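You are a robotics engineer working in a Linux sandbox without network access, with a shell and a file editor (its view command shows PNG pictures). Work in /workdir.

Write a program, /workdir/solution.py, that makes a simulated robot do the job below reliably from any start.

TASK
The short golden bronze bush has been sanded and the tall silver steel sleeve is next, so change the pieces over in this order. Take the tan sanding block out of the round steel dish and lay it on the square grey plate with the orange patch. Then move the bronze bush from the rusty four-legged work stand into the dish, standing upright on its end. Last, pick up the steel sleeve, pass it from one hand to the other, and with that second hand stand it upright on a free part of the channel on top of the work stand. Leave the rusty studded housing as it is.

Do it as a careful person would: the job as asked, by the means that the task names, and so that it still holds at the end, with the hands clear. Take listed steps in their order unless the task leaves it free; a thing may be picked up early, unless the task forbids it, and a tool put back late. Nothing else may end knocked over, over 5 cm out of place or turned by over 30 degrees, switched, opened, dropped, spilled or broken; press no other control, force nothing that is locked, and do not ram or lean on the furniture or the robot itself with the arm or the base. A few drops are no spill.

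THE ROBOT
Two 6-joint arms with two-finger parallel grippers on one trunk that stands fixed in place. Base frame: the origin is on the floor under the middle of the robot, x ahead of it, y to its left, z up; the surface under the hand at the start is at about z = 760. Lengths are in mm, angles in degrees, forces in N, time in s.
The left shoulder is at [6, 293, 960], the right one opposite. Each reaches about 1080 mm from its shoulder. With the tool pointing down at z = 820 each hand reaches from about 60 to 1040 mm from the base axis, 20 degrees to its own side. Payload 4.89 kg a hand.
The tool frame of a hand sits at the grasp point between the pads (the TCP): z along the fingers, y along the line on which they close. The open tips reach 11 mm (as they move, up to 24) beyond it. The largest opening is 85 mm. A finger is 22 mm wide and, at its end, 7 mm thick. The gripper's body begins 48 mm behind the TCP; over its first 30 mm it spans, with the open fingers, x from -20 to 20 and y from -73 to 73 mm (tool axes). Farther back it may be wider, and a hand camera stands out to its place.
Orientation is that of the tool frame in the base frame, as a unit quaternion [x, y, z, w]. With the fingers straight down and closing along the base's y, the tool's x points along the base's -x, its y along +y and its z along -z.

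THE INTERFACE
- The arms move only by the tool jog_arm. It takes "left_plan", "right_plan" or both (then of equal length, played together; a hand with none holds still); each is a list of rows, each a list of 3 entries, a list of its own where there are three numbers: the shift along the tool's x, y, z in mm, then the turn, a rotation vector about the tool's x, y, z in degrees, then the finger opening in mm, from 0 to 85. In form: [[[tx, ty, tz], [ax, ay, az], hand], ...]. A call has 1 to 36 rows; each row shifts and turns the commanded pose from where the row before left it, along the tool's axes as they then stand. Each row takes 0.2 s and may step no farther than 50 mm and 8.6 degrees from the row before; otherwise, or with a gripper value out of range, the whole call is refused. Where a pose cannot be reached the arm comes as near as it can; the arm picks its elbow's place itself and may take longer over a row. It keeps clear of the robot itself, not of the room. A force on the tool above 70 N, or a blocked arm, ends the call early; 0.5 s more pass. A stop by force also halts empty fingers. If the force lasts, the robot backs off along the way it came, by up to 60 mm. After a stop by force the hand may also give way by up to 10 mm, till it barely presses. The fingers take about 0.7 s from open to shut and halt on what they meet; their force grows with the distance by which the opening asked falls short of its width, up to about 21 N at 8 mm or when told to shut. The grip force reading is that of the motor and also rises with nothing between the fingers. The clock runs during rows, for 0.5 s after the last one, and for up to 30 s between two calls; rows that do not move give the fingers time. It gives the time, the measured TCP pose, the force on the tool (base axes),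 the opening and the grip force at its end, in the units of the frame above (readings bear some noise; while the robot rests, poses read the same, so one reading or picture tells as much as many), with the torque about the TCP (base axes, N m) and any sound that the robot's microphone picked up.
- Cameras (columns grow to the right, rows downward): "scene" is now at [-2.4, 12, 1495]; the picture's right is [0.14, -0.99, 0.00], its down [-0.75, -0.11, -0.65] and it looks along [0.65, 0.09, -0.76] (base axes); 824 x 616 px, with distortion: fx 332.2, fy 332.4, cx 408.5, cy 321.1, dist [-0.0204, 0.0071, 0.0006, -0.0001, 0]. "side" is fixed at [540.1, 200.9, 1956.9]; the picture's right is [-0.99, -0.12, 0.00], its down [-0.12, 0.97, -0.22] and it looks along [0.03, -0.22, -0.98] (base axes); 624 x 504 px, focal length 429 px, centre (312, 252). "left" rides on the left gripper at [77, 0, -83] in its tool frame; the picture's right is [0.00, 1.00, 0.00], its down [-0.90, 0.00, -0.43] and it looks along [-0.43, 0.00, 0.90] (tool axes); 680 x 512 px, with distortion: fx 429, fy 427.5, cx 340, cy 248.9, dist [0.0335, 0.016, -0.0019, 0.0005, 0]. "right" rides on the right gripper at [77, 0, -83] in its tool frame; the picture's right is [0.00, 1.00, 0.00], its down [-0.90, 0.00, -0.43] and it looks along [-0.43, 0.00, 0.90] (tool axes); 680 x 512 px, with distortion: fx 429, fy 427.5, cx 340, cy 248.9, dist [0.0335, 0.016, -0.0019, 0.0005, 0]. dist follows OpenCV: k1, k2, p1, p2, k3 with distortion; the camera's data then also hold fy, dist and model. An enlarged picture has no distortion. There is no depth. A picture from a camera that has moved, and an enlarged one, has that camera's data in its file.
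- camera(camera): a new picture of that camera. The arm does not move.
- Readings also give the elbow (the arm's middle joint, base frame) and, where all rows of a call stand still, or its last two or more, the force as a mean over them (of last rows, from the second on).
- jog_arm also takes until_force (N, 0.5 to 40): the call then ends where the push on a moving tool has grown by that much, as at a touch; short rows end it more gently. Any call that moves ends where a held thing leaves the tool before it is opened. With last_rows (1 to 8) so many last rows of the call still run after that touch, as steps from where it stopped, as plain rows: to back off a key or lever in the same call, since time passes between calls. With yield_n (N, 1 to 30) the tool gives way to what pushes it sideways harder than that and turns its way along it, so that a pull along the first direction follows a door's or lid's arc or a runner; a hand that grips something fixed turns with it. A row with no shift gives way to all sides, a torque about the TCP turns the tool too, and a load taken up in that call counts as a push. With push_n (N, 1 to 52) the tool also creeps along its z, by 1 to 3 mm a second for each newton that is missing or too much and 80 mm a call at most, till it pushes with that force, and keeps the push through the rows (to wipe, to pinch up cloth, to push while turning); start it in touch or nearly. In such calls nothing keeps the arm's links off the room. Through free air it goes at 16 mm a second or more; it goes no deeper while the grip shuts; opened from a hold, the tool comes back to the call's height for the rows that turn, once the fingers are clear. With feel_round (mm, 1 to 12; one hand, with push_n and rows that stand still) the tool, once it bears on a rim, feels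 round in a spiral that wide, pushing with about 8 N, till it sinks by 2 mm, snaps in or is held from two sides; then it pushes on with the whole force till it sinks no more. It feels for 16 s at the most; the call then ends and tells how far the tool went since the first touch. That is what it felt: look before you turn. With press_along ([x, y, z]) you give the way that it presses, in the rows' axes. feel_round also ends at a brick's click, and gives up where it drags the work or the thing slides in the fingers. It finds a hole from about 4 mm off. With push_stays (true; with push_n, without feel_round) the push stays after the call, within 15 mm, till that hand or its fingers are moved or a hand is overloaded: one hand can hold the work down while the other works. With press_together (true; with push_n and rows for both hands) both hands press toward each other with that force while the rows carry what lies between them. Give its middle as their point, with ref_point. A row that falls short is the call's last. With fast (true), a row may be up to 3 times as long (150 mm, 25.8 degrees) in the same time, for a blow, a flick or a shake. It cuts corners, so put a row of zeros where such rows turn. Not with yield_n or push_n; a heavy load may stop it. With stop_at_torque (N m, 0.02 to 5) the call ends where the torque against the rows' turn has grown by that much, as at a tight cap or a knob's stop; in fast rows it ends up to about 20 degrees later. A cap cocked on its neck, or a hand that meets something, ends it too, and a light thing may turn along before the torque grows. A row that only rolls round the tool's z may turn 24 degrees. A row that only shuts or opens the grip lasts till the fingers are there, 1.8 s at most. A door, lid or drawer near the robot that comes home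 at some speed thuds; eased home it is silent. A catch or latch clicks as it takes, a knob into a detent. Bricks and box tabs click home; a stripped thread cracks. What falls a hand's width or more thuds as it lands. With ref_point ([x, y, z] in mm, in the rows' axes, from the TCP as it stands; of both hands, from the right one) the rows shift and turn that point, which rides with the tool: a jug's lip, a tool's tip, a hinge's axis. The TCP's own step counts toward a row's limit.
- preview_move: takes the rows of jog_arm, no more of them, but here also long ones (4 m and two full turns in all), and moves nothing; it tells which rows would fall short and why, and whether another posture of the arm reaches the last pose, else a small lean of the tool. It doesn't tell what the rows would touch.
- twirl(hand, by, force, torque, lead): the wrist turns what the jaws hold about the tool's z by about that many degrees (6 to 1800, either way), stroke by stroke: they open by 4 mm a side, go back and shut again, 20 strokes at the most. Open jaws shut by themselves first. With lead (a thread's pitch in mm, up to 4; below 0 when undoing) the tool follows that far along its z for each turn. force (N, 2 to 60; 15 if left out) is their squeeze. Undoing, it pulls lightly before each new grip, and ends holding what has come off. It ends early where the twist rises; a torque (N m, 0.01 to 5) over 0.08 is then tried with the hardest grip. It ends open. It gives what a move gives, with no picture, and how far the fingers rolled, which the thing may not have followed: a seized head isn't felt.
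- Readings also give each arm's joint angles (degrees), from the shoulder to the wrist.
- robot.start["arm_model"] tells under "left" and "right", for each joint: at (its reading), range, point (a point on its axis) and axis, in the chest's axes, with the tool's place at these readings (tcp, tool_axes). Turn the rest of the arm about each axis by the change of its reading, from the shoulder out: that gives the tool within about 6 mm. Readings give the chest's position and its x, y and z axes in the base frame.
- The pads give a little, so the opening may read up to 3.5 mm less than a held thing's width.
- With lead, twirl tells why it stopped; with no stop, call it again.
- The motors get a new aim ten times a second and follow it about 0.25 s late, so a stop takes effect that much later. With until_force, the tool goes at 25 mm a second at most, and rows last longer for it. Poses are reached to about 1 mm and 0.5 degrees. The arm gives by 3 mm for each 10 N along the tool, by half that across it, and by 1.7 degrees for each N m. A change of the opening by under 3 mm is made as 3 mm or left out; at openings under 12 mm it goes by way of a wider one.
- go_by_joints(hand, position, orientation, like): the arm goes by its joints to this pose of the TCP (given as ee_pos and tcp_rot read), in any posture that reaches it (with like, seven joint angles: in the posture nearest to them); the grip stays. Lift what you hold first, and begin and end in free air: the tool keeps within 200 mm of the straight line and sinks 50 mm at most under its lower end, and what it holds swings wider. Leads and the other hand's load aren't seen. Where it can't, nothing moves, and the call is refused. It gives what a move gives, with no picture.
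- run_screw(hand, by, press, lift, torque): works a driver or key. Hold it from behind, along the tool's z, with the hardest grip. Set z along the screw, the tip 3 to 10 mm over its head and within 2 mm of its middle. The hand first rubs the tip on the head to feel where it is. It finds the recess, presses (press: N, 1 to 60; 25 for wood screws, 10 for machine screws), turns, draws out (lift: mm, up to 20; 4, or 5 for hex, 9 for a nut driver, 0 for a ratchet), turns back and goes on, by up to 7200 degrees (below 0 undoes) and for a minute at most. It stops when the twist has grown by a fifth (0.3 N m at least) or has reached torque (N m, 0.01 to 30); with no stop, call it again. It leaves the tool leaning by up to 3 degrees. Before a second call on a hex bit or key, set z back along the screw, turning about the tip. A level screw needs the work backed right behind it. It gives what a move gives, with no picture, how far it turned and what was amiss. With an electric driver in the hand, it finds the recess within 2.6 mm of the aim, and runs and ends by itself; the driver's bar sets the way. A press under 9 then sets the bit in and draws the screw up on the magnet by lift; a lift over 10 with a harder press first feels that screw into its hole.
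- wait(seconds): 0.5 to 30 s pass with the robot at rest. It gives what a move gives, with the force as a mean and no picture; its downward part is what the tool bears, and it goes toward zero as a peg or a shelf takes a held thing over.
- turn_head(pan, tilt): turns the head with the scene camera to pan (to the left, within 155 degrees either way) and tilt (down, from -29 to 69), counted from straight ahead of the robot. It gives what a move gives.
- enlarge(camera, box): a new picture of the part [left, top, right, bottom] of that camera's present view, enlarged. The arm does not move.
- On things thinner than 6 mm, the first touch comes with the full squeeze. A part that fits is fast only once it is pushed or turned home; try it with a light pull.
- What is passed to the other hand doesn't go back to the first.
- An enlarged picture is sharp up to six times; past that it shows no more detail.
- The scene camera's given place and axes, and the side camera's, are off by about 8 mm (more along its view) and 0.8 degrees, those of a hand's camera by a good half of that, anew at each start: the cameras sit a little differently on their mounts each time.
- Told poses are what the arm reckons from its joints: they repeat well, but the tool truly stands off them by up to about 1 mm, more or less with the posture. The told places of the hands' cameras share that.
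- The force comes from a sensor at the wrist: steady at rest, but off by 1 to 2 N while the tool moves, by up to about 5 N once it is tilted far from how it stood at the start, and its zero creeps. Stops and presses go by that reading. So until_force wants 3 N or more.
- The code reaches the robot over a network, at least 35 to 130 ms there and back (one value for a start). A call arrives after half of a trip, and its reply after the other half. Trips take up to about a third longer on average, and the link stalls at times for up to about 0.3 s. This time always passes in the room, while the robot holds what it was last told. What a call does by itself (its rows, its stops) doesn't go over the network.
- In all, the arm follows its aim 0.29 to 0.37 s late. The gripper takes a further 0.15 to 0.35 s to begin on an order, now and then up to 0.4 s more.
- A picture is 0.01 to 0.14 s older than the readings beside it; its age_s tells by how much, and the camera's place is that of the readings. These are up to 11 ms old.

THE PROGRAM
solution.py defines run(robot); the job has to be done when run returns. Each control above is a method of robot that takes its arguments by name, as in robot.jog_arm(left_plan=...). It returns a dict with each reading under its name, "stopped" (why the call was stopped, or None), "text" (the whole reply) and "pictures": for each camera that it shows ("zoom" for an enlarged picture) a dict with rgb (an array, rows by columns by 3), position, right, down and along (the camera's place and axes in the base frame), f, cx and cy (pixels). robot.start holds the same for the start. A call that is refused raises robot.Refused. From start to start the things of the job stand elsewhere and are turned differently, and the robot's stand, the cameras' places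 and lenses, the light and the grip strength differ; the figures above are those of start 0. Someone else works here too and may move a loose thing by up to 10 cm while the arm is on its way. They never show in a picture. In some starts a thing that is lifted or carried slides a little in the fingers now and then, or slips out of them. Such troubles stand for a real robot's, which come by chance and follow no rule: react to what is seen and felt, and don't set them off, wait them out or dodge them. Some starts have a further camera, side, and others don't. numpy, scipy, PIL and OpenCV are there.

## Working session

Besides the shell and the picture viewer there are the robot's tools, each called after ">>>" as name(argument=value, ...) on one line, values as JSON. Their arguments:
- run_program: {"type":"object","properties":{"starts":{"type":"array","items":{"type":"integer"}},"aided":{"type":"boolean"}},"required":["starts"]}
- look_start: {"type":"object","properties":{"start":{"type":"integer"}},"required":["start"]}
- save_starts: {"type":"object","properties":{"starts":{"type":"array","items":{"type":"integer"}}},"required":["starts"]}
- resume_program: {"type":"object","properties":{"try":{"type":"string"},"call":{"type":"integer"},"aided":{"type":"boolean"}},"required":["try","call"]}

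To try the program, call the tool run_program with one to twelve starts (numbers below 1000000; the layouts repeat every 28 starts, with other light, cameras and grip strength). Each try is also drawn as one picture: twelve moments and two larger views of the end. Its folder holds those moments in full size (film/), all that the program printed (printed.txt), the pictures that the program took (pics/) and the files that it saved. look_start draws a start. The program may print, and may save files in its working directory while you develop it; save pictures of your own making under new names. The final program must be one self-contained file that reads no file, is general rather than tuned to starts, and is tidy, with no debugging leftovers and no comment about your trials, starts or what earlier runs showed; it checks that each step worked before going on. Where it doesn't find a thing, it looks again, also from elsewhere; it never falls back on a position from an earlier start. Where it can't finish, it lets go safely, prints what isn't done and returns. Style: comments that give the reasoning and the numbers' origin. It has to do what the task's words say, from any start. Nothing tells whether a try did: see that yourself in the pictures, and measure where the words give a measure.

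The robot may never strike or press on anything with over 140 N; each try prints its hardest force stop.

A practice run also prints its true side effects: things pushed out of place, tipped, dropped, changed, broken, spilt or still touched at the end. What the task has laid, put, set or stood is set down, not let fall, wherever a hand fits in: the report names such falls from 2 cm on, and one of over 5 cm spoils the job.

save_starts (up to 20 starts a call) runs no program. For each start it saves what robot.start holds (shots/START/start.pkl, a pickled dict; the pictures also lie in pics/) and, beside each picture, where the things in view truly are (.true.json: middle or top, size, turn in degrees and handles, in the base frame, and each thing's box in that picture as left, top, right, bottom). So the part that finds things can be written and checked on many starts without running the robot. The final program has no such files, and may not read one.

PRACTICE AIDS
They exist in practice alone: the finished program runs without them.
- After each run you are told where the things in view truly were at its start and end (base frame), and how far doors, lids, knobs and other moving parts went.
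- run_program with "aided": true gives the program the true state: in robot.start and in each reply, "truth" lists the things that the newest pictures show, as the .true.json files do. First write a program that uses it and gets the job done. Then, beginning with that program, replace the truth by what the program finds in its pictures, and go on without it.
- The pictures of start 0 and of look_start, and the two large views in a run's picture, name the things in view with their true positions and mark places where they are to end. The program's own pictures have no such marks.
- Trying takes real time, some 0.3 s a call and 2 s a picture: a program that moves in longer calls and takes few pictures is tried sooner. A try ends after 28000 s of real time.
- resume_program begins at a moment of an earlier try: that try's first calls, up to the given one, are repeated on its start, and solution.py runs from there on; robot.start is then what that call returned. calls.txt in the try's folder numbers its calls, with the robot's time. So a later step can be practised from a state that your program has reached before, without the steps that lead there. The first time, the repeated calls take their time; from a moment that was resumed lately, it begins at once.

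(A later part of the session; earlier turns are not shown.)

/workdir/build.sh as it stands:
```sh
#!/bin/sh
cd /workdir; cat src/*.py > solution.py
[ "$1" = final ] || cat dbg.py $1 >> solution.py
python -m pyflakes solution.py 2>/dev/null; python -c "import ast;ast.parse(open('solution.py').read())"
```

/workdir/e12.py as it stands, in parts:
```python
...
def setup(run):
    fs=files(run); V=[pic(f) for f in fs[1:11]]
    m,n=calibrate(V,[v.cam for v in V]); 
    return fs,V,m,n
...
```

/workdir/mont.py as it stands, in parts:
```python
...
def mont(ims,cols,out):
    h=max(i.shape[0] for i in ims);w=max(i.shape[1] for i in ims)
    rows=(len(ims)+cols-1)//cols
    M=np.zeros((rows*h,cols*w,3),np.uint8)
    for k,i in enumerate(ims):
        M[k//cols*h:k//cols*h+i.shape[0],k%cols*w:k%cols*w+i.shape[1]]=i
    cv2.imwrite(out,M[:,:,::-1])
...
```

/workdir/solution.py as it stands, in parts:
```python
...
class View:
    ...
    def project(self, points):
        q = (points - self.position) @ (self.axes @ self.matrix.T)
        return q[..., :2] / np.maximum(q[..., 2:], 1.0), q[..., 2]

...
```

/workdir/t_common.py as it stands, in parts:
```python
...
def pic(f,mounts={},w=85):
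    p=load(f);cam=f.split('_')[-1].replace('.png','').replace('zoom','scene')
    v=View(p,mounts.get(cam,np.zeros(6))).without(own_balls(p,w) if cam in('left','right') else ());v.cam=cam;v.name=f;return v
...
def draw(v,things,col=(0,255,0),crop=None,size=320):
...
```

>>> run_program(starts=[1,9,16])

```text
start 1: the program ran to its end; ended at 239 s after 140 calls; force stops 0; side effects: none; picture: runs/037_start1/film.png
truly, at the start (base frame, mm): sanding block middle [580.0, 100.0, 793.0], turned -90.0 degrees; motor base plate middle [556.0, -262.0, 767.0], turned -80.0 degrees; bronze bush middle [933.0, 207.0, 990.0], turned -90.0 degrees; nut dish top [580.0, 100.0, 774.0], turned -90.0 degrees; shaft sleeve middle [471.0, 292.0, 845.0], turned 112.0 degrees
truly, at the end (base frame, mm): sanding block middle [558.0, -263.0, 789.0], turned -89.0 degrees; motor base plate middle [556.0, -262.0, 767.0], turned -80.0 degrees; bronze bush middle [582.0, 100.0, 799.0], turned -89.0 degrees; nut dish top [582.0, 100.0, 774.0], turned -91.0 degrees; shaft sleeve middle [932.0, 210.0, 1051.0], turned -166.0 degrees; lattice gate middle [576.0, -586.0, 1183.0], turned to 0.0 degrees (shut 32.0, open -35.0); slatted gate leaf middle [464.0, -641.0, 1186.0], turned to 0.0 degrees (shut 0.0, open 170.0)
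truly, parts that move: lattice gate turns from 32 (shut) to -35 (open) degrees: 0 at the start, 0 to 0 on the way, 0 at the end; slatted gate leaf turns from 0 (shut) to 170 (open) degrees: 0 at the start, 0 to 0 on the way, 0 at the end
INJECT slide bronze bush
INJECT slide steel sleeve
Trying again: the steel sleeve slid in the fingers or touched something.
INJECT slide steel sleeve
Done: the block is on the plate, the bush in the dish and the sleeve on the channel.

start 9: the program ran to its end; ended at 276 s after 140 calls; force stops 0; side effects: none; picture: runs/037_start9/film.png
truly, at the start (base frame, mm): sanding block middle [580.0, 50.0, 793.0], turned -90.0 degrees; motor base plate middle [415.0, -198.0, 767.0], turned -164.0 degrees; bronze bush middle [933.0, 157.0, 990.0], turned -90.0 degrees; nut dish top [580.0, 50.0, 774.0], turned -90.0 degrees; shaft sleeve middle [745.0, 210.0, 845.0], turned -139.0 degrees
truly, at the end (base frame, mm): sanding block middle [415.0, -199.0, 789.0], turned -110.0 degrees; motor base plate middle [415.0, -198.0, 767.0], turned -164.0 degrees; bronze bush middle [582.0, 50.0, 799.0], turned -99.0 degrees; nut dish top [580.0, 50.0, 774.0], turned -90.0 degrees; shaft sleeve middle [932.0, 160.0, 1050.0], turned -34.0 degrees; lattice gate middle [577.0, -636.0, 1183.0], turned to 0.0 degrees (shut 32.0, open -35.0); slatted gate leaf middle [464.0, -691.0, 1186.0], turned to 0.0 degrees (shut 0.0, open 170.0)
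truly, parts that move: lattice gate turns from 32 (shut) to -35 (open) degrees: 0 at the start, 0 to 0 on the way, 0 at the end; slatted gate leaf turns from 0 (shut) to 170 (open) degrees: 0 at the start, 0 to 0 on the way, 0 at the end
INJECT slide bronze bush
INJECT slide steel sleeve
Done: the block is on the plate, the bush in the dish and the sleeve on the channel.

start 16: the program ran to its end; ended at 266 s after 140 calls; force stops 0; side effects: none; picture: runs/037_start16/film.png
truly, at the start (base frame, mm): sanding block middle [580.0, 50.0, 793.0], turned -90.0 degrees; motor base plate middle [515.0, -257.0, 767.0], turned -42.0 degrees; bronze bush middle [933.0, 157.0, 990.0], turned -90.0 degrees; nut dish top [580.0, 50.0, 774.0], turned -90.0 degrees; shaft sleeve middle [411.0, 209.0, 845.0], turned 90.0 degrees
truly, at the end (base frame, mm): sanding block middle [517.0, -257.0, 789.0], turned -90.0 degrees; motor base plate middle [515.0, -257.0, 767.0], turned -42.0 degrees; bronze bush middle [581.0, 50.0, 799.0], turned -169.0 degrees; nut dish top [580.0, 50.0, 774.0], turned -90.0 degrees; shaft sleeve middle [931.0, 160.0, 1050.0], turned 141.0 degrees; lattice gate middle [576.0, -636.0, 1183.0], turned to 0.0 degrees (shut 32.0, open -35.0); slatted gate leaf middle [464.0, -691.0, 1186.0], turned to 0.0 degrees (shut 0.0, open 170.0)
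truly, parts that move: lattice gate turns from 32 (shut) to -35 (open) degrees: 0 at the start, 0 to 0 on the way, 0 at the end; slatted gate leaf turns from 0 (shut) to 170 (open) degrees: 0 at the start, 0 to 0 on the way, 0 at the end
INJECT slide bronze bush
INJECT slide steel sleeve
Done: the block is on the plate, the bush in the dish and the sleeve on the channel.
```

```bash
cd /workdir && ./build.sh final; md5sum solution.py; awk 'length>110' solution.py | wc -l; grep -c -E "INJECT|pickle|truth|open\(" solution.py; diff -r src_v8 src
```

```text
2259741ba8efd1464609bb8ee2402a65  solution.py
0
0
diff -r src_v8/f_job.py src/f_job.py
414,415c414
<         touched = arm.go(raised(pose, -12), 2, until_force=4)
<         if not touched or arm.held().foot() > place.spot[2] + 12:
---
>         if not arm.go(raised(pose, -12), 2, until_force=4) or not self.rests(arm, place.spot[2]):
419a419,428
> 
>     def rests(self, arm, level):
>         """Whether a load that has touched something has its foot at that level. A touch that comes
>         early is in order if the pictures show that the load has slid down to there meanwhile."""
>         held = arm.held()
>         if held.foot() < level + 12:
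>             return True
>         views = [self.hand_view(arm), self.head_view(held.centre, 190)]
>         slid = held.resting(np.r_[held.centre[:2], level])
>         return slid.scores(views, 3.0)[0] > max(held.scores(views, 3.0)[0], FAIR / 2)
```

>>> run_program(starts=[164,165,166,167,168,169,170,171,172,173,174,175])

```text
start 164: the program ran to its end; ended at 283 s after 146 calls; force stops 0; side effects: none; picture: runs/038_start164/film.png
truly, at the start (base frame, mm): sanding block middle [580.0, 0.0, 793.0], turned -90.0 degrees; motor base plate middle [444.0, -402.0, 767.0], turned -92.0 degrees; bronze bush middle [933.0, 107.0, 990.0], turned -90.0 degrees; nut dish top [580.0, 0.0, 774.0], turned -90.0 degrees; shaft sleeve middle [533.0, 422.0, 845.0], turned -11.0 degrees; work stand channel top [951.0, 40.0, 965.0], turned -75.0 degrees; lattice gate middle [576.0, -686.0, 1183.0], turned to 0.0 degrees (shut 32.0, open -35.0)
truly, at the end (base frame, mm): sanding block middle [444.0, -403.0, 789.0], turned -140.0 degrees; motor base plate middle [444.0, -402.0, 767.0], turned -92.0 degrees; bronze bush middle [581.0, 0.0, 799.0], turned -129.0 degrees; nut dish top [581.0, 0.0, 774.0], turned -90.0 degrees; shaft sleeve middle [932.0, 110.0, 1051.0], turned 54.0 degrees; work stand channel top [951.0, 40.0, 965.0], turned -75.0 degrees; lattice gate middle [576.0, -686.0, 1183.0], turned to 0.0 degrees (shut 32.0, open -35.0); slatted gate leaf middle [464.0, -741.0, 1186.0], turned to 0.0 degrees (shut 0.0, open 170.0)
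truly, parts that move: lattice gate turns from 32 (shut) to -35 (open) degrees: 0 at the start, 0 to 0 on the way, 0 at the end; slatted gate leaf turns from 0 (shut) to 170 (open) degrees: 0 at the start, 0 to 0 on the way, 0 at the end
Done: the block is on the plate, the bush in the dish and the sleeve on the channel.

start 165: the program ran to its end; ended at 236 s after 134 calls; force stops 0; side effects: none; picture: runs/038_start165/film.png
truly, at the start (base frame, mm): sanding block middle [530.0, 0.0, 793.0], turned -90.0 degrees; motor base plate middle [412.0, -441.0, 767.0], turned -108.0 degrees; bronze bush middle [883.0, 107.0, 990.0], turned -90.0 degrees; nut dish top [530.0, 0.0, 774.0], turned -90.0 degrees; shaft sleeve middle [668.0, -1.0, 845.0], turned 168.0 degrees; lattice gate middle [526.0, -686.0, 1183.0], turned to 0.0 degrees (shut 32.0, open -35.0); steel parts dish middle [530.0, 0.0, 781.0], turned -90.0 degrees
truly, at the end (base frame, mm): sanding block middle [412.0, -442.0, 789.0], turned -90.0 degrees; motor base plate middle [412.0, -441.0, 767.0], turned -108.0 degrees; bronze bush middle [531.0, -1.0, 799.0], turned -114.0 degrees; nut dish top [531.0, 0.0, 774.0], turned -90.0 degrees; shaft sleeve middle [883.0, 110.0, 1051.0], turned -125.0 degrees; work stand channel top [901.0, 40.0, 965.0], turned -75.0 degrees; lattice gate middle [526.0, -686.0, 1183.0], turned to 0.0 degrees (shut 32.0, open -35.0); slatted gate leaf middle [414.0, -741.0, 1186.0], turned to 0.0 degrees (shut 0.0, open 170.0)
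truly, parts that move: lattice gate turns from 32 (shut) to -35 (open) degrees: 0 at the start, 0 to 0 on the way, 0 at the end; slatted gate leaf turns from 0 (shut) to 170 (open) degrees: 0 at the start, 0 to 0 on the way, 0 at the end
Done: the block is on the plate, the bush in the dish and the sleeve on the channel.

start 166: the program ran to its end; ended at 400 s after 227 calls; force stops 0; side effects: none; picture: runs/038_start166/film.png
truly, at the start (base frame, mm): sanding block middle [530.0, 100.0, 793.0], turned -90.0 degrees; motor base plate middle [437.0, -248.0, 767.0], turned -25.0 degrees; bronze bush middle [883.0, 207.0, 990.0], turned -90.0 degrees; nut dish top [530.0, 100.0, 774.0], turned -90.0 degrees; shaft sleeve middle [464.0, 409.0, 845.0], turned 45.0 degrees
truly, at the end (base frame, mm): sanding block middle [438.0, -254.0, 789.0], turned -90.0 degrees; motor base plate middle [437.0, -248.0, 767.0], turned -25.0 degrees; bronze bush middle [530.0, 101.0, 799.0], turned -90.0 degrees; nut dish top [530.0, 100.0, 774.0], turned -90.0 degrees; shaft sleeve middle [881.0, 208.0, 1050.0], turned 128.0 degrees; work stand channel top [901.0, 140.0, 965.0], turned -75.0 degrees; lattice gate middle [526.0, -586.0, 1183.0], turned to 0.0 degrees (shut 32.0, open -35.0); slatted gate leaf middle [414.0, -641.0, 1186.0], turned to 0.0 degrees (shut 0.0, open 170.0)
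truly, parts that move: lattice gate turns from 32 (shut) to -35 (open) degrees: 0 at the start, 0 to 0 on the way, 0 at the end; slatted gate leaf turns from 0 (shut) to 170 (open) degrees: 0 at the start, 0 to 0 on the way, 0 at the end
Trying again: the steel sleeve slid in the fingers or touched something.
Trying again: the steel sleeve slid in the fingers or touched something.
Trying again: the steel sleeve slid in the fingers or touched something.
Trying again: the steel sleeve slid in the fingers or touched something.
Done: the block is on the plate, the bush in the dish and the sleeve on the channel.

start 167: the program ran to its end; ended at 240 s after 133 calls; force stops 0; side effects: none; picture: runs/038_start167/film.png
truly, at the start (base frame, mm): sanding block middle [630.0, 0.0, 793.0], turned -90.0 degrees; motor base plate middle [477.0, -397.0, 767.0], turned -38.0 degrees; bronze bush middle [983.0, 107.0, 990.0], turned -90.0 degrees; nut dish top [630.0, 0.0, 774.0], turned -90.0 degrees; shaft sleeve middle [496.0, 286.0, 845.0], turned -56.0 degrees
truly, at the end (base frame, mm): sanding block middle [477.0, -397.0, 789.0], turned -120.0 degrees; motor base plate middle [477.0, -397.0, 767.0], turned -38.0 degrees; bronze bush middle [631.0, -1.0, 799.0], turned 160.0 degrees; nut dish top [631.0, 0.0, 774.0], turned -90.0 degrees; shaft sleeve middle [983.0, 109.0, 1050.0], turned -2.0 degrees; work stand channel top [1001.0, 40.0, 965.0], turned -75.0 degrees
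truly, parts that move: lattice gate turns from 32 (shut) to -35 (open) degrees: 0 at the start, 0 to 0 on the way, 0 at the end; slatted gate leaf turns from 0 (shut) to 170 (open) degrees: 0 at the start, 0 to 0 on the way, 0 at the end
Done: the block is on the plate, the bush in the dish and the sleeve on the channel.

start 168: the program ran to its end; ended at 269 s after 140 calls; force stops 0; side effects: none; picture: runs/038_start168/film.png
truly, at the start (base frame, mm): sanding block middle [580.0, 0.0, 793.0], turned -90.0 degrees; motor base plate middle [506.0, -276.0, 767.0], turned -103.0 degrees; bronze bush middle [933.0, 107.0, 990.0], turned -90.0 degrees; nut dish top [580.0, 0.0, 774.0], turned -90.0 degrees; shaft sleeve middle [464.0, 401.0, 845.0], turned 177.0 degrees; work stand channel top [951.0, 40.0, 965.0], turned -75.0 degrees
truly, at the end (base frame, mm): sanding block middle [507.0, -276.0, 789.0], turned -90.0 degrees; motor base plate middle [506.0, -276.0, 767.0], turned -103.0 degrees; bronze bush middle [581.0, 0.0, 799.0], turned -130.0 degrees; nut dish top [581.0, 0.0, 774.0], turned -90.0 degrees; shaft sleeve middle [932.0, 109.0, 1050.0], turned -129.0 degrees; work stand channel top [951.0, 40.0, 965.0], turned -75.0 degrees; lattice gate middle [577.0, -686.0, 1183.0], turned to 0.0 degrees (shut 32.0, open -35.0); slatted gate leaf middle [464.0, -741.0, 1186.0], turned to 0.0 degrees (shut 0.0, open 170.0)
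truly, parts that move: lattice gate turns from 32 (shut) to -35 (open) degrees: 0 at the start, 0 to 0 on the way, 0 at the end; slatted gate leaf turns from 0 (shut) to 170 (open) degrees: 0 at the start, 0 to 0 on the way, 0 at the end
Done: the block is on the plate, the bush in the dish and the sleeve on the channel.

start 169: the program ran to its end; ended at 337 s after 147 calls; force stops 0; side effects: bush tipped; picture: runs/038_start169/film.png
truly, at the start (base frame, mm): sanding block middle [580.0, 100.0, 793.0], turned -90.0 degrees; motor base plate middle [556.0, -262.0, 767.0], turned -80.0 degrees; bronze bush middle [933.0, 207.0, 990.0], turned -90.0 degrees; nut dish top [580.0, 100.0, 774.0], turned -90.0 degrees; shaft sleeve middle [471.0, 292.0, 845.0], turned 112.0 degrees
truly, at the end (base frame, mm): sanding block middle [556.0, -263.0, 789.0], turned -90.0 degrees; motor base plate middle [556.0, -262.0, 767.0], turned -80.0 degrees; bronze bush middle [1006.0, 298.0, 785.0], turned 2.0 degrees; nut dish top [580.0, 100.0, 774.0], turned -90.0 degrees; shaft sleeve middle [471.0, 292.0, 845.0], turned 112.0 degrees; lattice gate middle [577.0, -586.0, 1183.0], turned to 0.0 degrees (shut 32.0, open -35.0); slatted gate leaf middle [464.0, -641.0, 1186.0], turned to 0.0 degrees (shut 0.0, open 170.0)
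truly, parts that move: lattice gate turns from 32 (shut) to -35 (open) degrees: 0 at the start, 0 to 0 on the way, 0 at the end; slatted gate leaf turns from 0 (shut) to 170 (open) degrees: 0 at the start, 0 to 0 on the way, 0 at the end
Trying again: what was held has slipped out of the fingers.
Trying again: what was held has slipped out of the fingers.
Can't finish: the bronze bush is nowhere to be seen.
Not done: stand the bronze bush in the dish.
Not done: pass the steel sleeve from hand to hand and stand it on the channel.

start 170: the program ran to its end; ended at 340 s after 174 calls; force stops 0; side effects: none; picture: runs/038_start170/film.png
truly, at the start (base frame, mm): sanding block middle [580.0, 50.0, 793.0], turned -90.0 degrees; motor base plate middle [542.0, -311.0, 767.0], turned 72.0 degrees; bronze bush middle [933.0, 157.0, 990.0], turned -90.0 degrees; nut dish top [580.0, 50.0, 774.0], turned -90.0 degrees; shaft sleeve middle [489.0, 174.0, 845.0], turned -63.0 degrees; lattice gate middle [576.0, -636.0, 1183.0], turned to 0.0 degrees (shut 32.0, open -35.0)
truly, at the end (base frame, mm): sanding block middle [542.0, -312.0, 789.0], turned -20.0 degrees; motor base plate middle [542.0, -311.0, 767.0], turned 72.0 degrees; bronze bush middle [578.0, 50.0, 799.0], turned -100.0 degrees; nut dish top [580.0, 50.0, 774.0], turned -89.0 degrees; shaft sleeve middle [931.0, 159.0, 1050.0], turned 4.0 degrees; work stand channel top [951.0, 90.0, 965.0], turned -75.0 degrees; lattice gate middle [576.0, -636.0, 1183.0], turned to 0.0 degrees (shut 32.0, open -35.0); slatted gate leaf middle [464.0, -691.0, 1186.0], turned to 0.0 degrees (shut 0.0, open 170.0)
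truly, parts that move: lattice gate turns from 32 (shut) to -35 (open) degrees: 0 at the start, 0 to 0 on the way, 0 at the end; slatted gate leaf turns from 0 (shut) to 170 (open) degrees: 0 at the start, 0 to 0 on the way, 0 at the end
Trying again: what was held has slipped out of the fingers.
Trying again: what was held has slipped out of the fingers.
Done: the block is on the plate, the bush in the dish and the sleeve on the channel.

start 171: the program ran to its end; ended at 334 s after 170 calls; force stops 0; side effects: none; picture: runs/038_start171/film.png
truly, at the start (base frame, mm): sanding block middle [630.0, 0.0, 793.0], turned -90.0 degrees; motor base plate middle [507.0, -355.0, 767.0], turned -169.0 degrees; bronze bush middle [983.0, 107.0, 990.0], turned -90.0 degrees; nut dish top [630.0, 0.0, 774.0], turned -90.0 degrees; shaft sleeve middle [445.0, 135.0, 845.0], turned -20.0 degrees; work stand channel top [1001.0, 40.0, 965.0], turned -75.0 degrees; lattice gate middle [626.0, -686.0, 1183.0], turned to 0.0 degrees (shut 32.0, open -35.0)
truly, at the end (base frame, mm): sanding block middle [507.0, -356.0, 789.0], turned -90.0 degrees; motor base plate middle [507.0, -355.0, 767.0], turned -169.0 degrees; bronze bush middle [632.0, -2.0, 799.0], turned -180.0 degrees; nut dish top [631.0, 0.0, 774.0], turned -90.0 degrees; shaft sleeve middle [982.0, 106.0, 1051.0], turned 165.0 degrees; work stand channel top [1001.0, 40.0, 965.0], turned -75.0 degrees
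truly, parts that move: lattice gate turns from 32 (shut) to -35 (open) degrees: 0 at the start, 0 to 0 on the way, 0 at the end; slatted gate leaf turns from 0 (shut) to 170 (open) degrees: 0 at the start, 0 to 0 on the way, 0 at the end
Trying again: the work stand isn't where it was.
Done: the block is on the plate, the bush in the dish and the sleeve on the channel.

start 172: the program ran to its end; ended at 304 s after 148 calls; force stops 0; side effects: none; picture: runs/038_start172/film.png
truly, at the start (base frame, mm): sanding block middle [580.0, 50.0, 793.0], turned -90.0 degrees; motor base plate middle [476.0, -184.0, 767.0], turned -91.0 degrees; bronze bush middle [933.0, 157.0, 990.0], turned -90.0 degrees; nut dish top [580.0, 50.0, 774.0], turned -90.0 degrees; shaft sleeve middle [407.0, 135.0, 845.0], turned -87.0 degrees
truly, at the end (base frame, mm): sanding block middle [476.0, -184.0, 789.0], turned -90.0 degrees; motor base plate middle [476.0, -184.0, 767.0], turned -91.0 degrees; bronze bush middle [581.0, 51.0, 799.0], turned -170.0 degrees; nut dish top [581.0, 50.0, 774.0], turned -90.0 degrees; shaft sleeve middle [930.0, 161.0, 1051.0], turned 98.0 degrees; lattice gate middle [577.0, -636.0, 1183.0], turned to 0.0 degrees (shut 32.0, open -35.0); slatted gate leaf middle [464.0, -691.0, 1186.0], turned to 0.0 degrees (shut 0.0, open 170.0)
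truly, parts that move: lattice gate turns from 32 (shut) to -35 (open) degrees: 0 at the start, 0 to 0 on the way, 0 at the end; slatted gate leaf turns from 0 (shut) to 170 (open) degrees: 0 at the start, 0 to 0 on the way, 0 at the end
Done: the block is on the plate, the bush in the dish and the sleeve on the channel.

start 173: the program ran to its end; ended at 254 s after 139 calls; force stops 0; side effects: none; picture: runs/038_start173/film.png
truly, at the start (base frame, mm): sanding block middle [580.0, 100.0, 793.0], turned -90.0 degrees; motor base plate middle [506.0, -276.0, 767.0], turned -105.0 degrees; bronze bush middle [933.0, 207.0, 990.0], turned -90.0 degrees; nut dish top [580.0, 100.0, 774.0], turned -90.0 degrees; shaft sleeve middle [486.0, 427.0, 845.0], turned 167.0 degrees; work stand channel top [951.0, 140.0, 965.0], turned -75.0 degrees; lattice gate middle [576.0, -586.0, 1183.0], turned to 0.0 degrees (shut 32.0, open -35.0); slatted gate leaf middle [464.0, -641.0, 1186.0], turned to 0.0 degrees (shut 0.0, open 170.0)
truly, at the end (base frame, mm): sanding block middle [505.0, -275.0, 789.0], turned -90.0 degrees; motor base plate middle [506.0, -276.0, 767.0], turned -105.0 degrees; bronze bush middle [582.0, 98.0, 799.0], turned -88.0 degrees; nut dish top [580.0, 100.0, 774.0], turned -90.0 degrees; shaft sleeve middle [929.0, 209.0, 1050.0], turned -130.0 degrees; work stand channel top [951.0, 140.0, 965.0], turned -75.0 degrees; lattice gate middle [576.0, -586.0, 1183.0], turned to 0.0 degrees (shut 32.0, open -35.0); slatted gate leaf middle [464.0, -641.0, 1186.0], turned to 0.0 degrees (shut 0.0, open 170.0)
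truly, parts that move: lattice gate turns from 32 (shut) to -35 (open) degrees: 0 at the start, 0 to 0 on the way, 0 at the end; slatted gate leaf turns from 0 (shut) to 170 (open) degrees: 0 at the start, 0 to 0 on the way, 0 at the end
Done: the block is on the plate, the bush in the dish and the sleeve on the channel.

start 174: the program ran to its end; ended at 235 s after 133 calls; force stops 0; side effects: none; picture: runs/038_start174/film.png
truly, at the start (base frame, mm): sanding block middle [580.0, 0.0, 793.0], turned -90.0 degrees; motor base plate middle [409.0, -79.0, 767.0], turned -83.0 degrees; bronze bush middle [933.0, 107.0, 990.0], turned -90.0 degrees; nut dish top [580.0, 0.0, 774.0], turned -90.0 degrees; shaft sleeve middle [442.0, 369.0, 845.0], turned -19.0 degrees
truly, at the end (base frame, mm): sanding block middle [408.0, -81.0, 789.0], turned -80.0 degrees; motor base plate middle [409.0, -79.0, 767.0], turned -83.0 degrees; bronze bush middle [580.0, 0.0, 799.0], turned -120.0 degrees; nut dish top [580.0, 0.0, 774.0], turned -90.0 degrees; shaft sleeve middle [933.0, 110.0, 1050.0], turned 47.0 degrees; work stand channel top [951.0, 40.0, 965.0], turned -75.0 degrees; lattice gate middle [576.0, -686.0, 1183.0], turned to 0.0 degrees (shut 32.0, open -35.0); slatted gate leaf middle [464.0, -741.0, 1186.0], turned to 0.0 degrees (shut 0.0, open 170.0)
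truly, parts that move: lattice gate turns from 32 (shut) to -35 (open) degrees: 0 at the start, 0 to 0 on the way, 0 at the end; slatted gate leaf turns from 0 (shut) to 170 (open) degrees: 0 at the start, 0 to 0 on the way, 0 at the end
Done: the block is on the plate, the bush in the dish and the sleeve on the channel.

start 175: the program ran to its end; ended at 307 s after 162 calls; force stops 0; side effects: none; picture: runs/038_start175/film.png
truly, at the start (base frame, mm): sanding block middle [580.0, 50.0, 793.0], turned -90.0 degrees; motor base plate middle [546.0, -125.0, 767.0], turned 85.0 degrees; bronze bush middle [933.0, 157.0, 990.0], turned -90.0 degrees; nut dish top [580.0, 50.0, 774.0], turned -90.0 degrees; shaft sleeve middle [422.0, 207.0, 845.0], turned -175.0 degrees
truly, at the end (base frame, mm): sanding block middle [546.0, -125.0, 789.0], turned -90.0 degrees; motor base plate middle [546.0, -125.0, 767.0], turned 85.0 degrees; bronze bush middle [580.0, 49.0, 799.0], turned -170.0 degrees; nut dish top [581.0, 50.0, 774.0], turned -90.0 degrees; shaft sleeve middle [930.0, 158.0, 1050.0], turned -169.0 degrees; lattice gate middle [577.0, -636.0, 1183.0], turned to 0.0 degrees (shut 32.0, open -35.0); slatted gate leaf middle [464.0, -691.0, 1186.0], turned to 0.0 degrees (shut 0.0, open 170.0)
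truly, parts that move: lattice gate turns from 32 (shut) to -35 (open) degrees: 0 at the start, 0 to 0 on the way, 0 at the end; slatted gate leaf turns from 0 (shut) to 170 (open) degrees: 0 at the start, 0 to 0 on the way, 0 at the end
Trying again: the steel sleeve slid in the fingers or touched something.
Done: the block is on the plate, the bush in the dish and the sleeve on the channel.
```

```bash
cd /workdir && rm -rf src_v9 && cp -r src src_v9 && cp solution.py solution_v9.py && python - <<'EOF'
from e12 import *
for run,c in (('038_start169',(1006,298,785)),('034_start142',(1009,216,785))):
    fs,V,m,n=setup(run)
    names=[os.path.basename(f)[:-4] for f in fs]; print(run,' '.join(names))
    ims=[]
    for f in fs[28:]:
        v=pic(f,m); (u,w),d=v.project(np.array(c,float)); H,W=v.free.shape
        if d>0 and 0<u<W and 0<w<H:
            im=draw(v,[],crop=(c,130),size=260); cv2.circle(im,(130,130),36,(0,255,0),1); cv2.putText(im,os.path.basename(f)[:-4],(5,20),0,0.6,(255,255,0),2); ims.append(im)
    mont(ims[-24:],6,'o.png' if '169' in run else 'o2.png')
EOF
awk '$2>95 && $2<215' runs/038_start169/calls.txt | tr '\n' ';'
```

```text
038_start169 004_scene 005_zoom 006_zoom 008_left 010_left 013_left 015_left 019_right 021_right 024_right 026_right 031_left 033_left 034_zoom 037_zoom 038_zoom 041_right 043_right 045_right 048_right 050_right 055_right 056_zoom 060_right 061_zoom 069_zoom 070_zoom 074_left 076_left 078_left 081_left 083_left 093_zoom 094_zoom 097_left 099_left 101_left 104_zoom 105_zoom 107_left 109_left 112_left 114_left 116_left 126_zoom 127_zoom 130_left 132_left 134_left 135_zoom 136_zoom 139_left 141_left 143_left 145_left 149_right 151_right 153_right 155_right 159_left 161_left 163_left 167_left 170_left 173_left
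034_start142 005_scene 006_zoom 007_zoom 009_left 011_left 014_left 016_left 020_right 022_right 025_right 027_right 032_left 034_left 035_zoom 038_zoom 039_zoom 042_right 044_right 046_right 049_right 051_right 057_right 058_zoom 061_right 062_zoom 070_zoom 071_zoom 075_left 077_left 079_left 082_left 084_left 094_zoom 095_zoom 098_left 100_left 102_left 105_left 107_left 110_left 111_zoom 112_zoom 115_left 117_left 119_left 121_left 125_right 127_right 129_right 131_right 135_left 137_left 139_left 143_right 145_right 147_right 150_zoom 151_zoom 153_left 156_left 158_left 162_right 164_right 166_right 170_left 172_left 174_left 175_zoom 176_zoom 179_left 181_left 183_left 185_left 188_right 190_right 192_right 195_right 199_left 202_left 204_left 207_left 209_left 211_left
45 97.2 s jog_arm;46 97.3 s camera;47 97.4 s enlarge;48 98.6 s jog_arm;49 100.2 s jog_arm;50 100.2 s camera;51 100.3 s enlarge;52 102.9 s jog_arm;53 104.4 s jog_arm;54 106.3 s jog_arm;55 108.3 s jog_arm;56 111.6 s jog_arm;57 111.7 s enlarge;58 111.8 s enlarge;59 117.9 s jog_arm;60 119.4 s jog_arm;61 119.5 s camera;62 121.7 s jog_arm;63 121.8 s camera;64 123.8 s jog_arm;65 123.9 s camera;66 125.9 s jog_arm;67 126.0 s camera;68 128.0 s jog_arm;69 128.1 s camera;70 130.5 s jog_arm;71 132.1 s jog_arm;72 134.2 s jog_arm;73 137.8 s wait;74 142.4 s jog_arm;75 145.7 s jog_arm;76 147.8 s jog_arm;77 147.9 s enlarge;78 148.0 s enlarge;79 161.9 s jog_arm;80 162.0 s camera;81 164.6 s jog_arm;82 164.6 s camera;83 167.2 s jog_arm;84 167.3 s camera;85 171.3 s jog_arm;86 171.3 s enlarge;87 171.4 s enlarge;88 177.5 s jog_arm;89 177.6 s camera;90 179.6 s jog_arm;91 179.7 s camera;92 181.7 s jog_arm;93 181.8 s camera;94 183.8 s jog_arm;95 183.9 s camera;96 185.9 s jog_arm;97 186.0 s camera;98 188.4 s jog_arm;99 190.0 s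 jog_arm;100 192.4 s jog_arm;101 196.0 s wait;102 200.7 s jog_arm;103 203.7 s jog_arm;104 205.8 s jog_arm;105 205.9 s enlarge;106 206.0 s enlarge;
```

View /workdir/o.png

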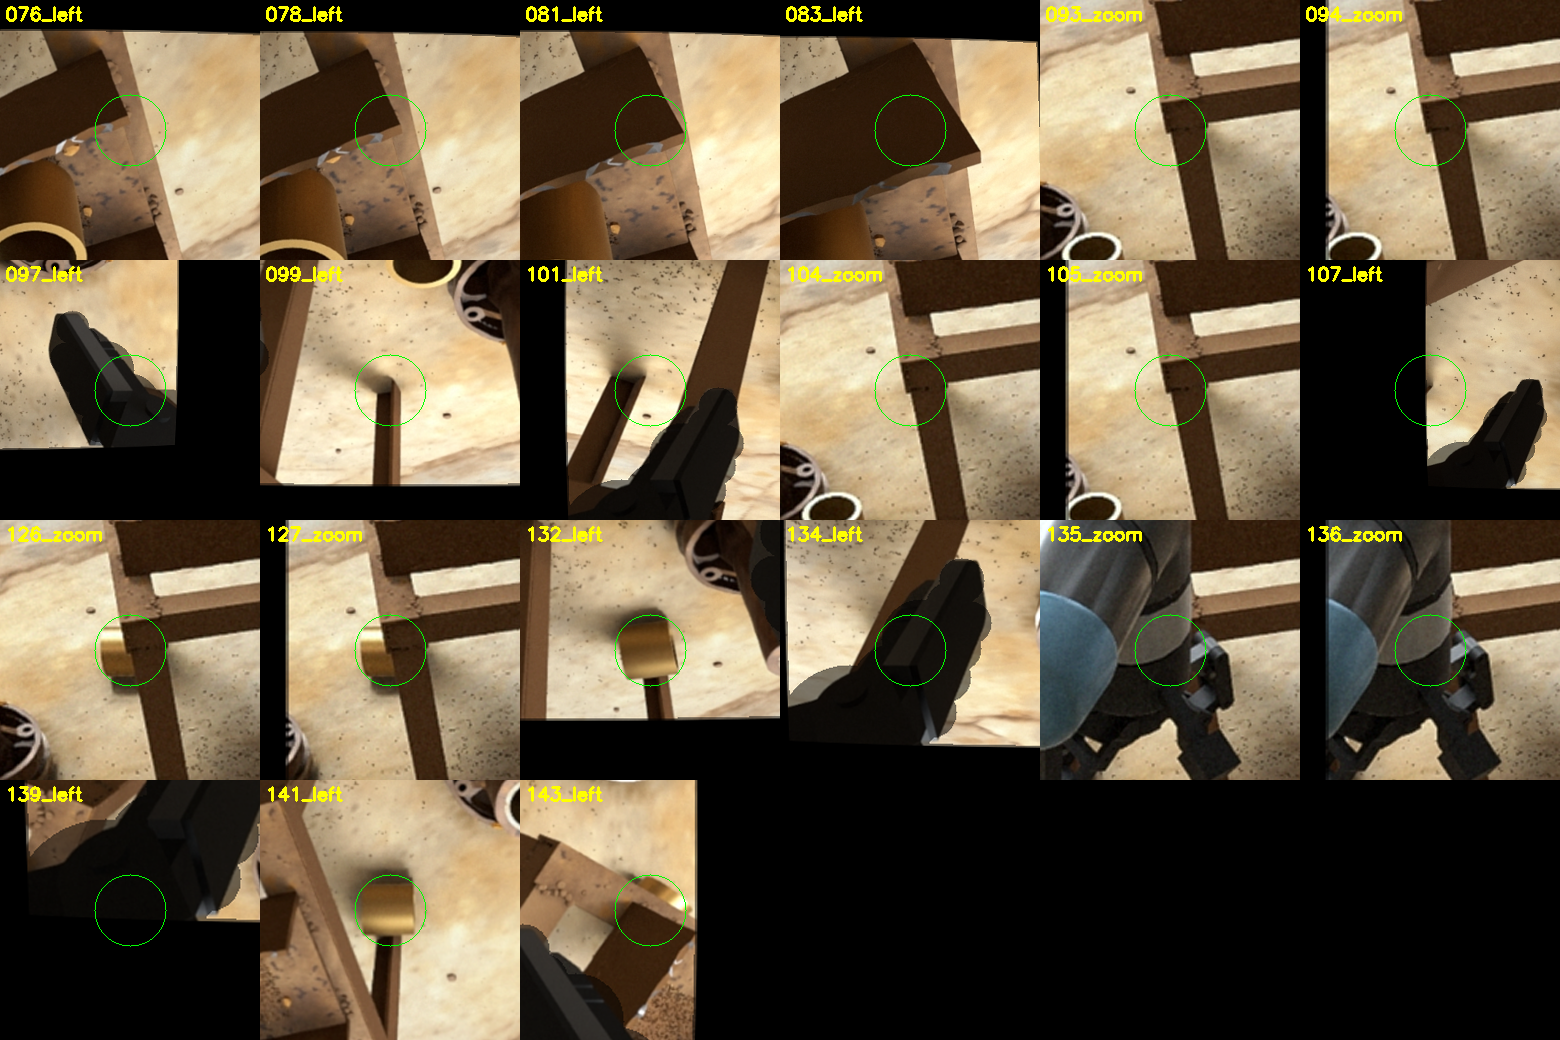

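View /workdir/o2.png

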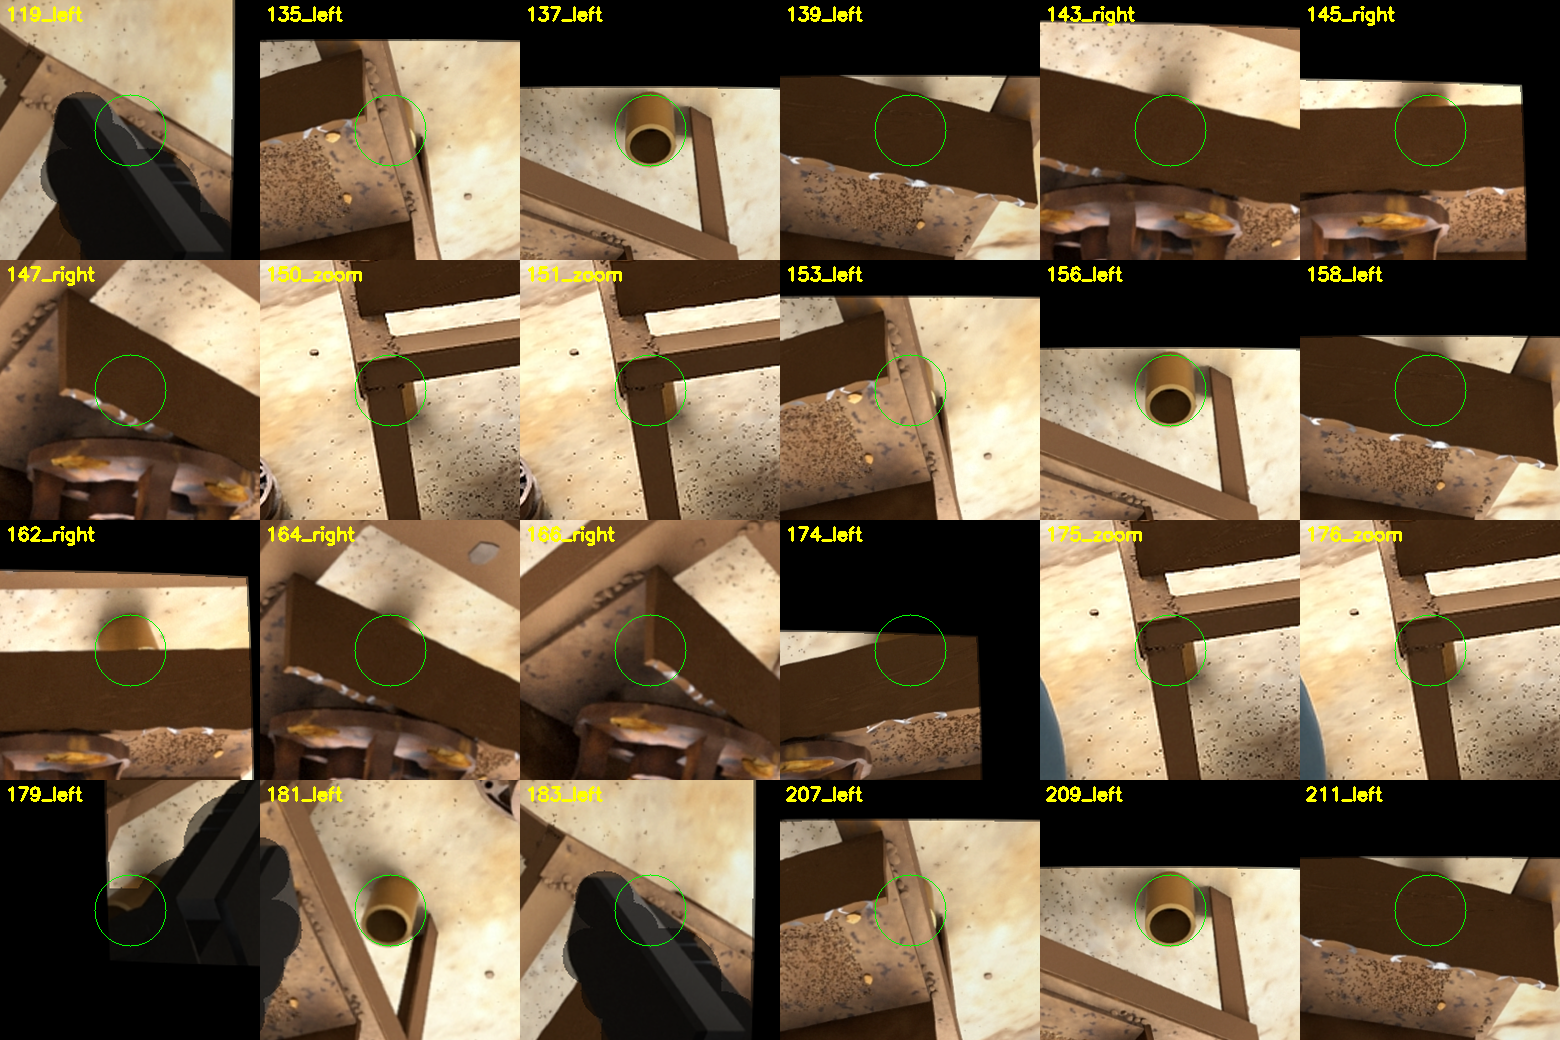

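```bash
cd /workdir && md5sum solution.py solution_v9.py && wc -l solution.py && ls | head -100 && ls -d */038* 038* 2>/dev/null
```

```text
2259741ba8efd1464609bb8ee2402a65  solution.py
2259741ba8efd1464609bb8ee2402a65  solution_v9.py
1545 solution.py
aid1_body.py
aud.py
ba.py
build.sh
cmp.py
dbg.py
e1.py
e10.py
e11.py
e12.py
e13.py
e14.py
e15.py
e16.py
e17.py
e2.py
e3.py
e4.py
e5.py
e6.py
e7.py
e8.py
e9.py
ed.py
ev.sh
ex_head.py
geo.py
h0.txt
h1.txt
inj.py
inj_move.py
inj_now.py
inj_slide.py
inj_wall.py
kin.py
lg.sh
mkinj.sh
mm.py
mont.py
mounts.pkl
o.png
o2.png
pics
plan0.py
rp.py
runs
rv.py
shots
solution.py
solution_v9.py
src
src_v1
src_v2
src_v3
src_v4
src_v5
src_v6
src_v7
src_v8
src_v9
start0
t1.py
t2.py
t3.py
t4.py
t_cal.py
t_col.py
t_common.py
t_find.py
t_st.py
t_stand.py
t_stand2.py
tab.py
tidy_f.py
x25.npy
runs/038_start164
runs/038_start165
runs/038_start166
runs/038_start167
runs/038_start168
runs/038_start169
runs/038_start170
runs/038_start171
runs/038_start172
runs/038_start173
runs/038_start174
runs/038_start175
```

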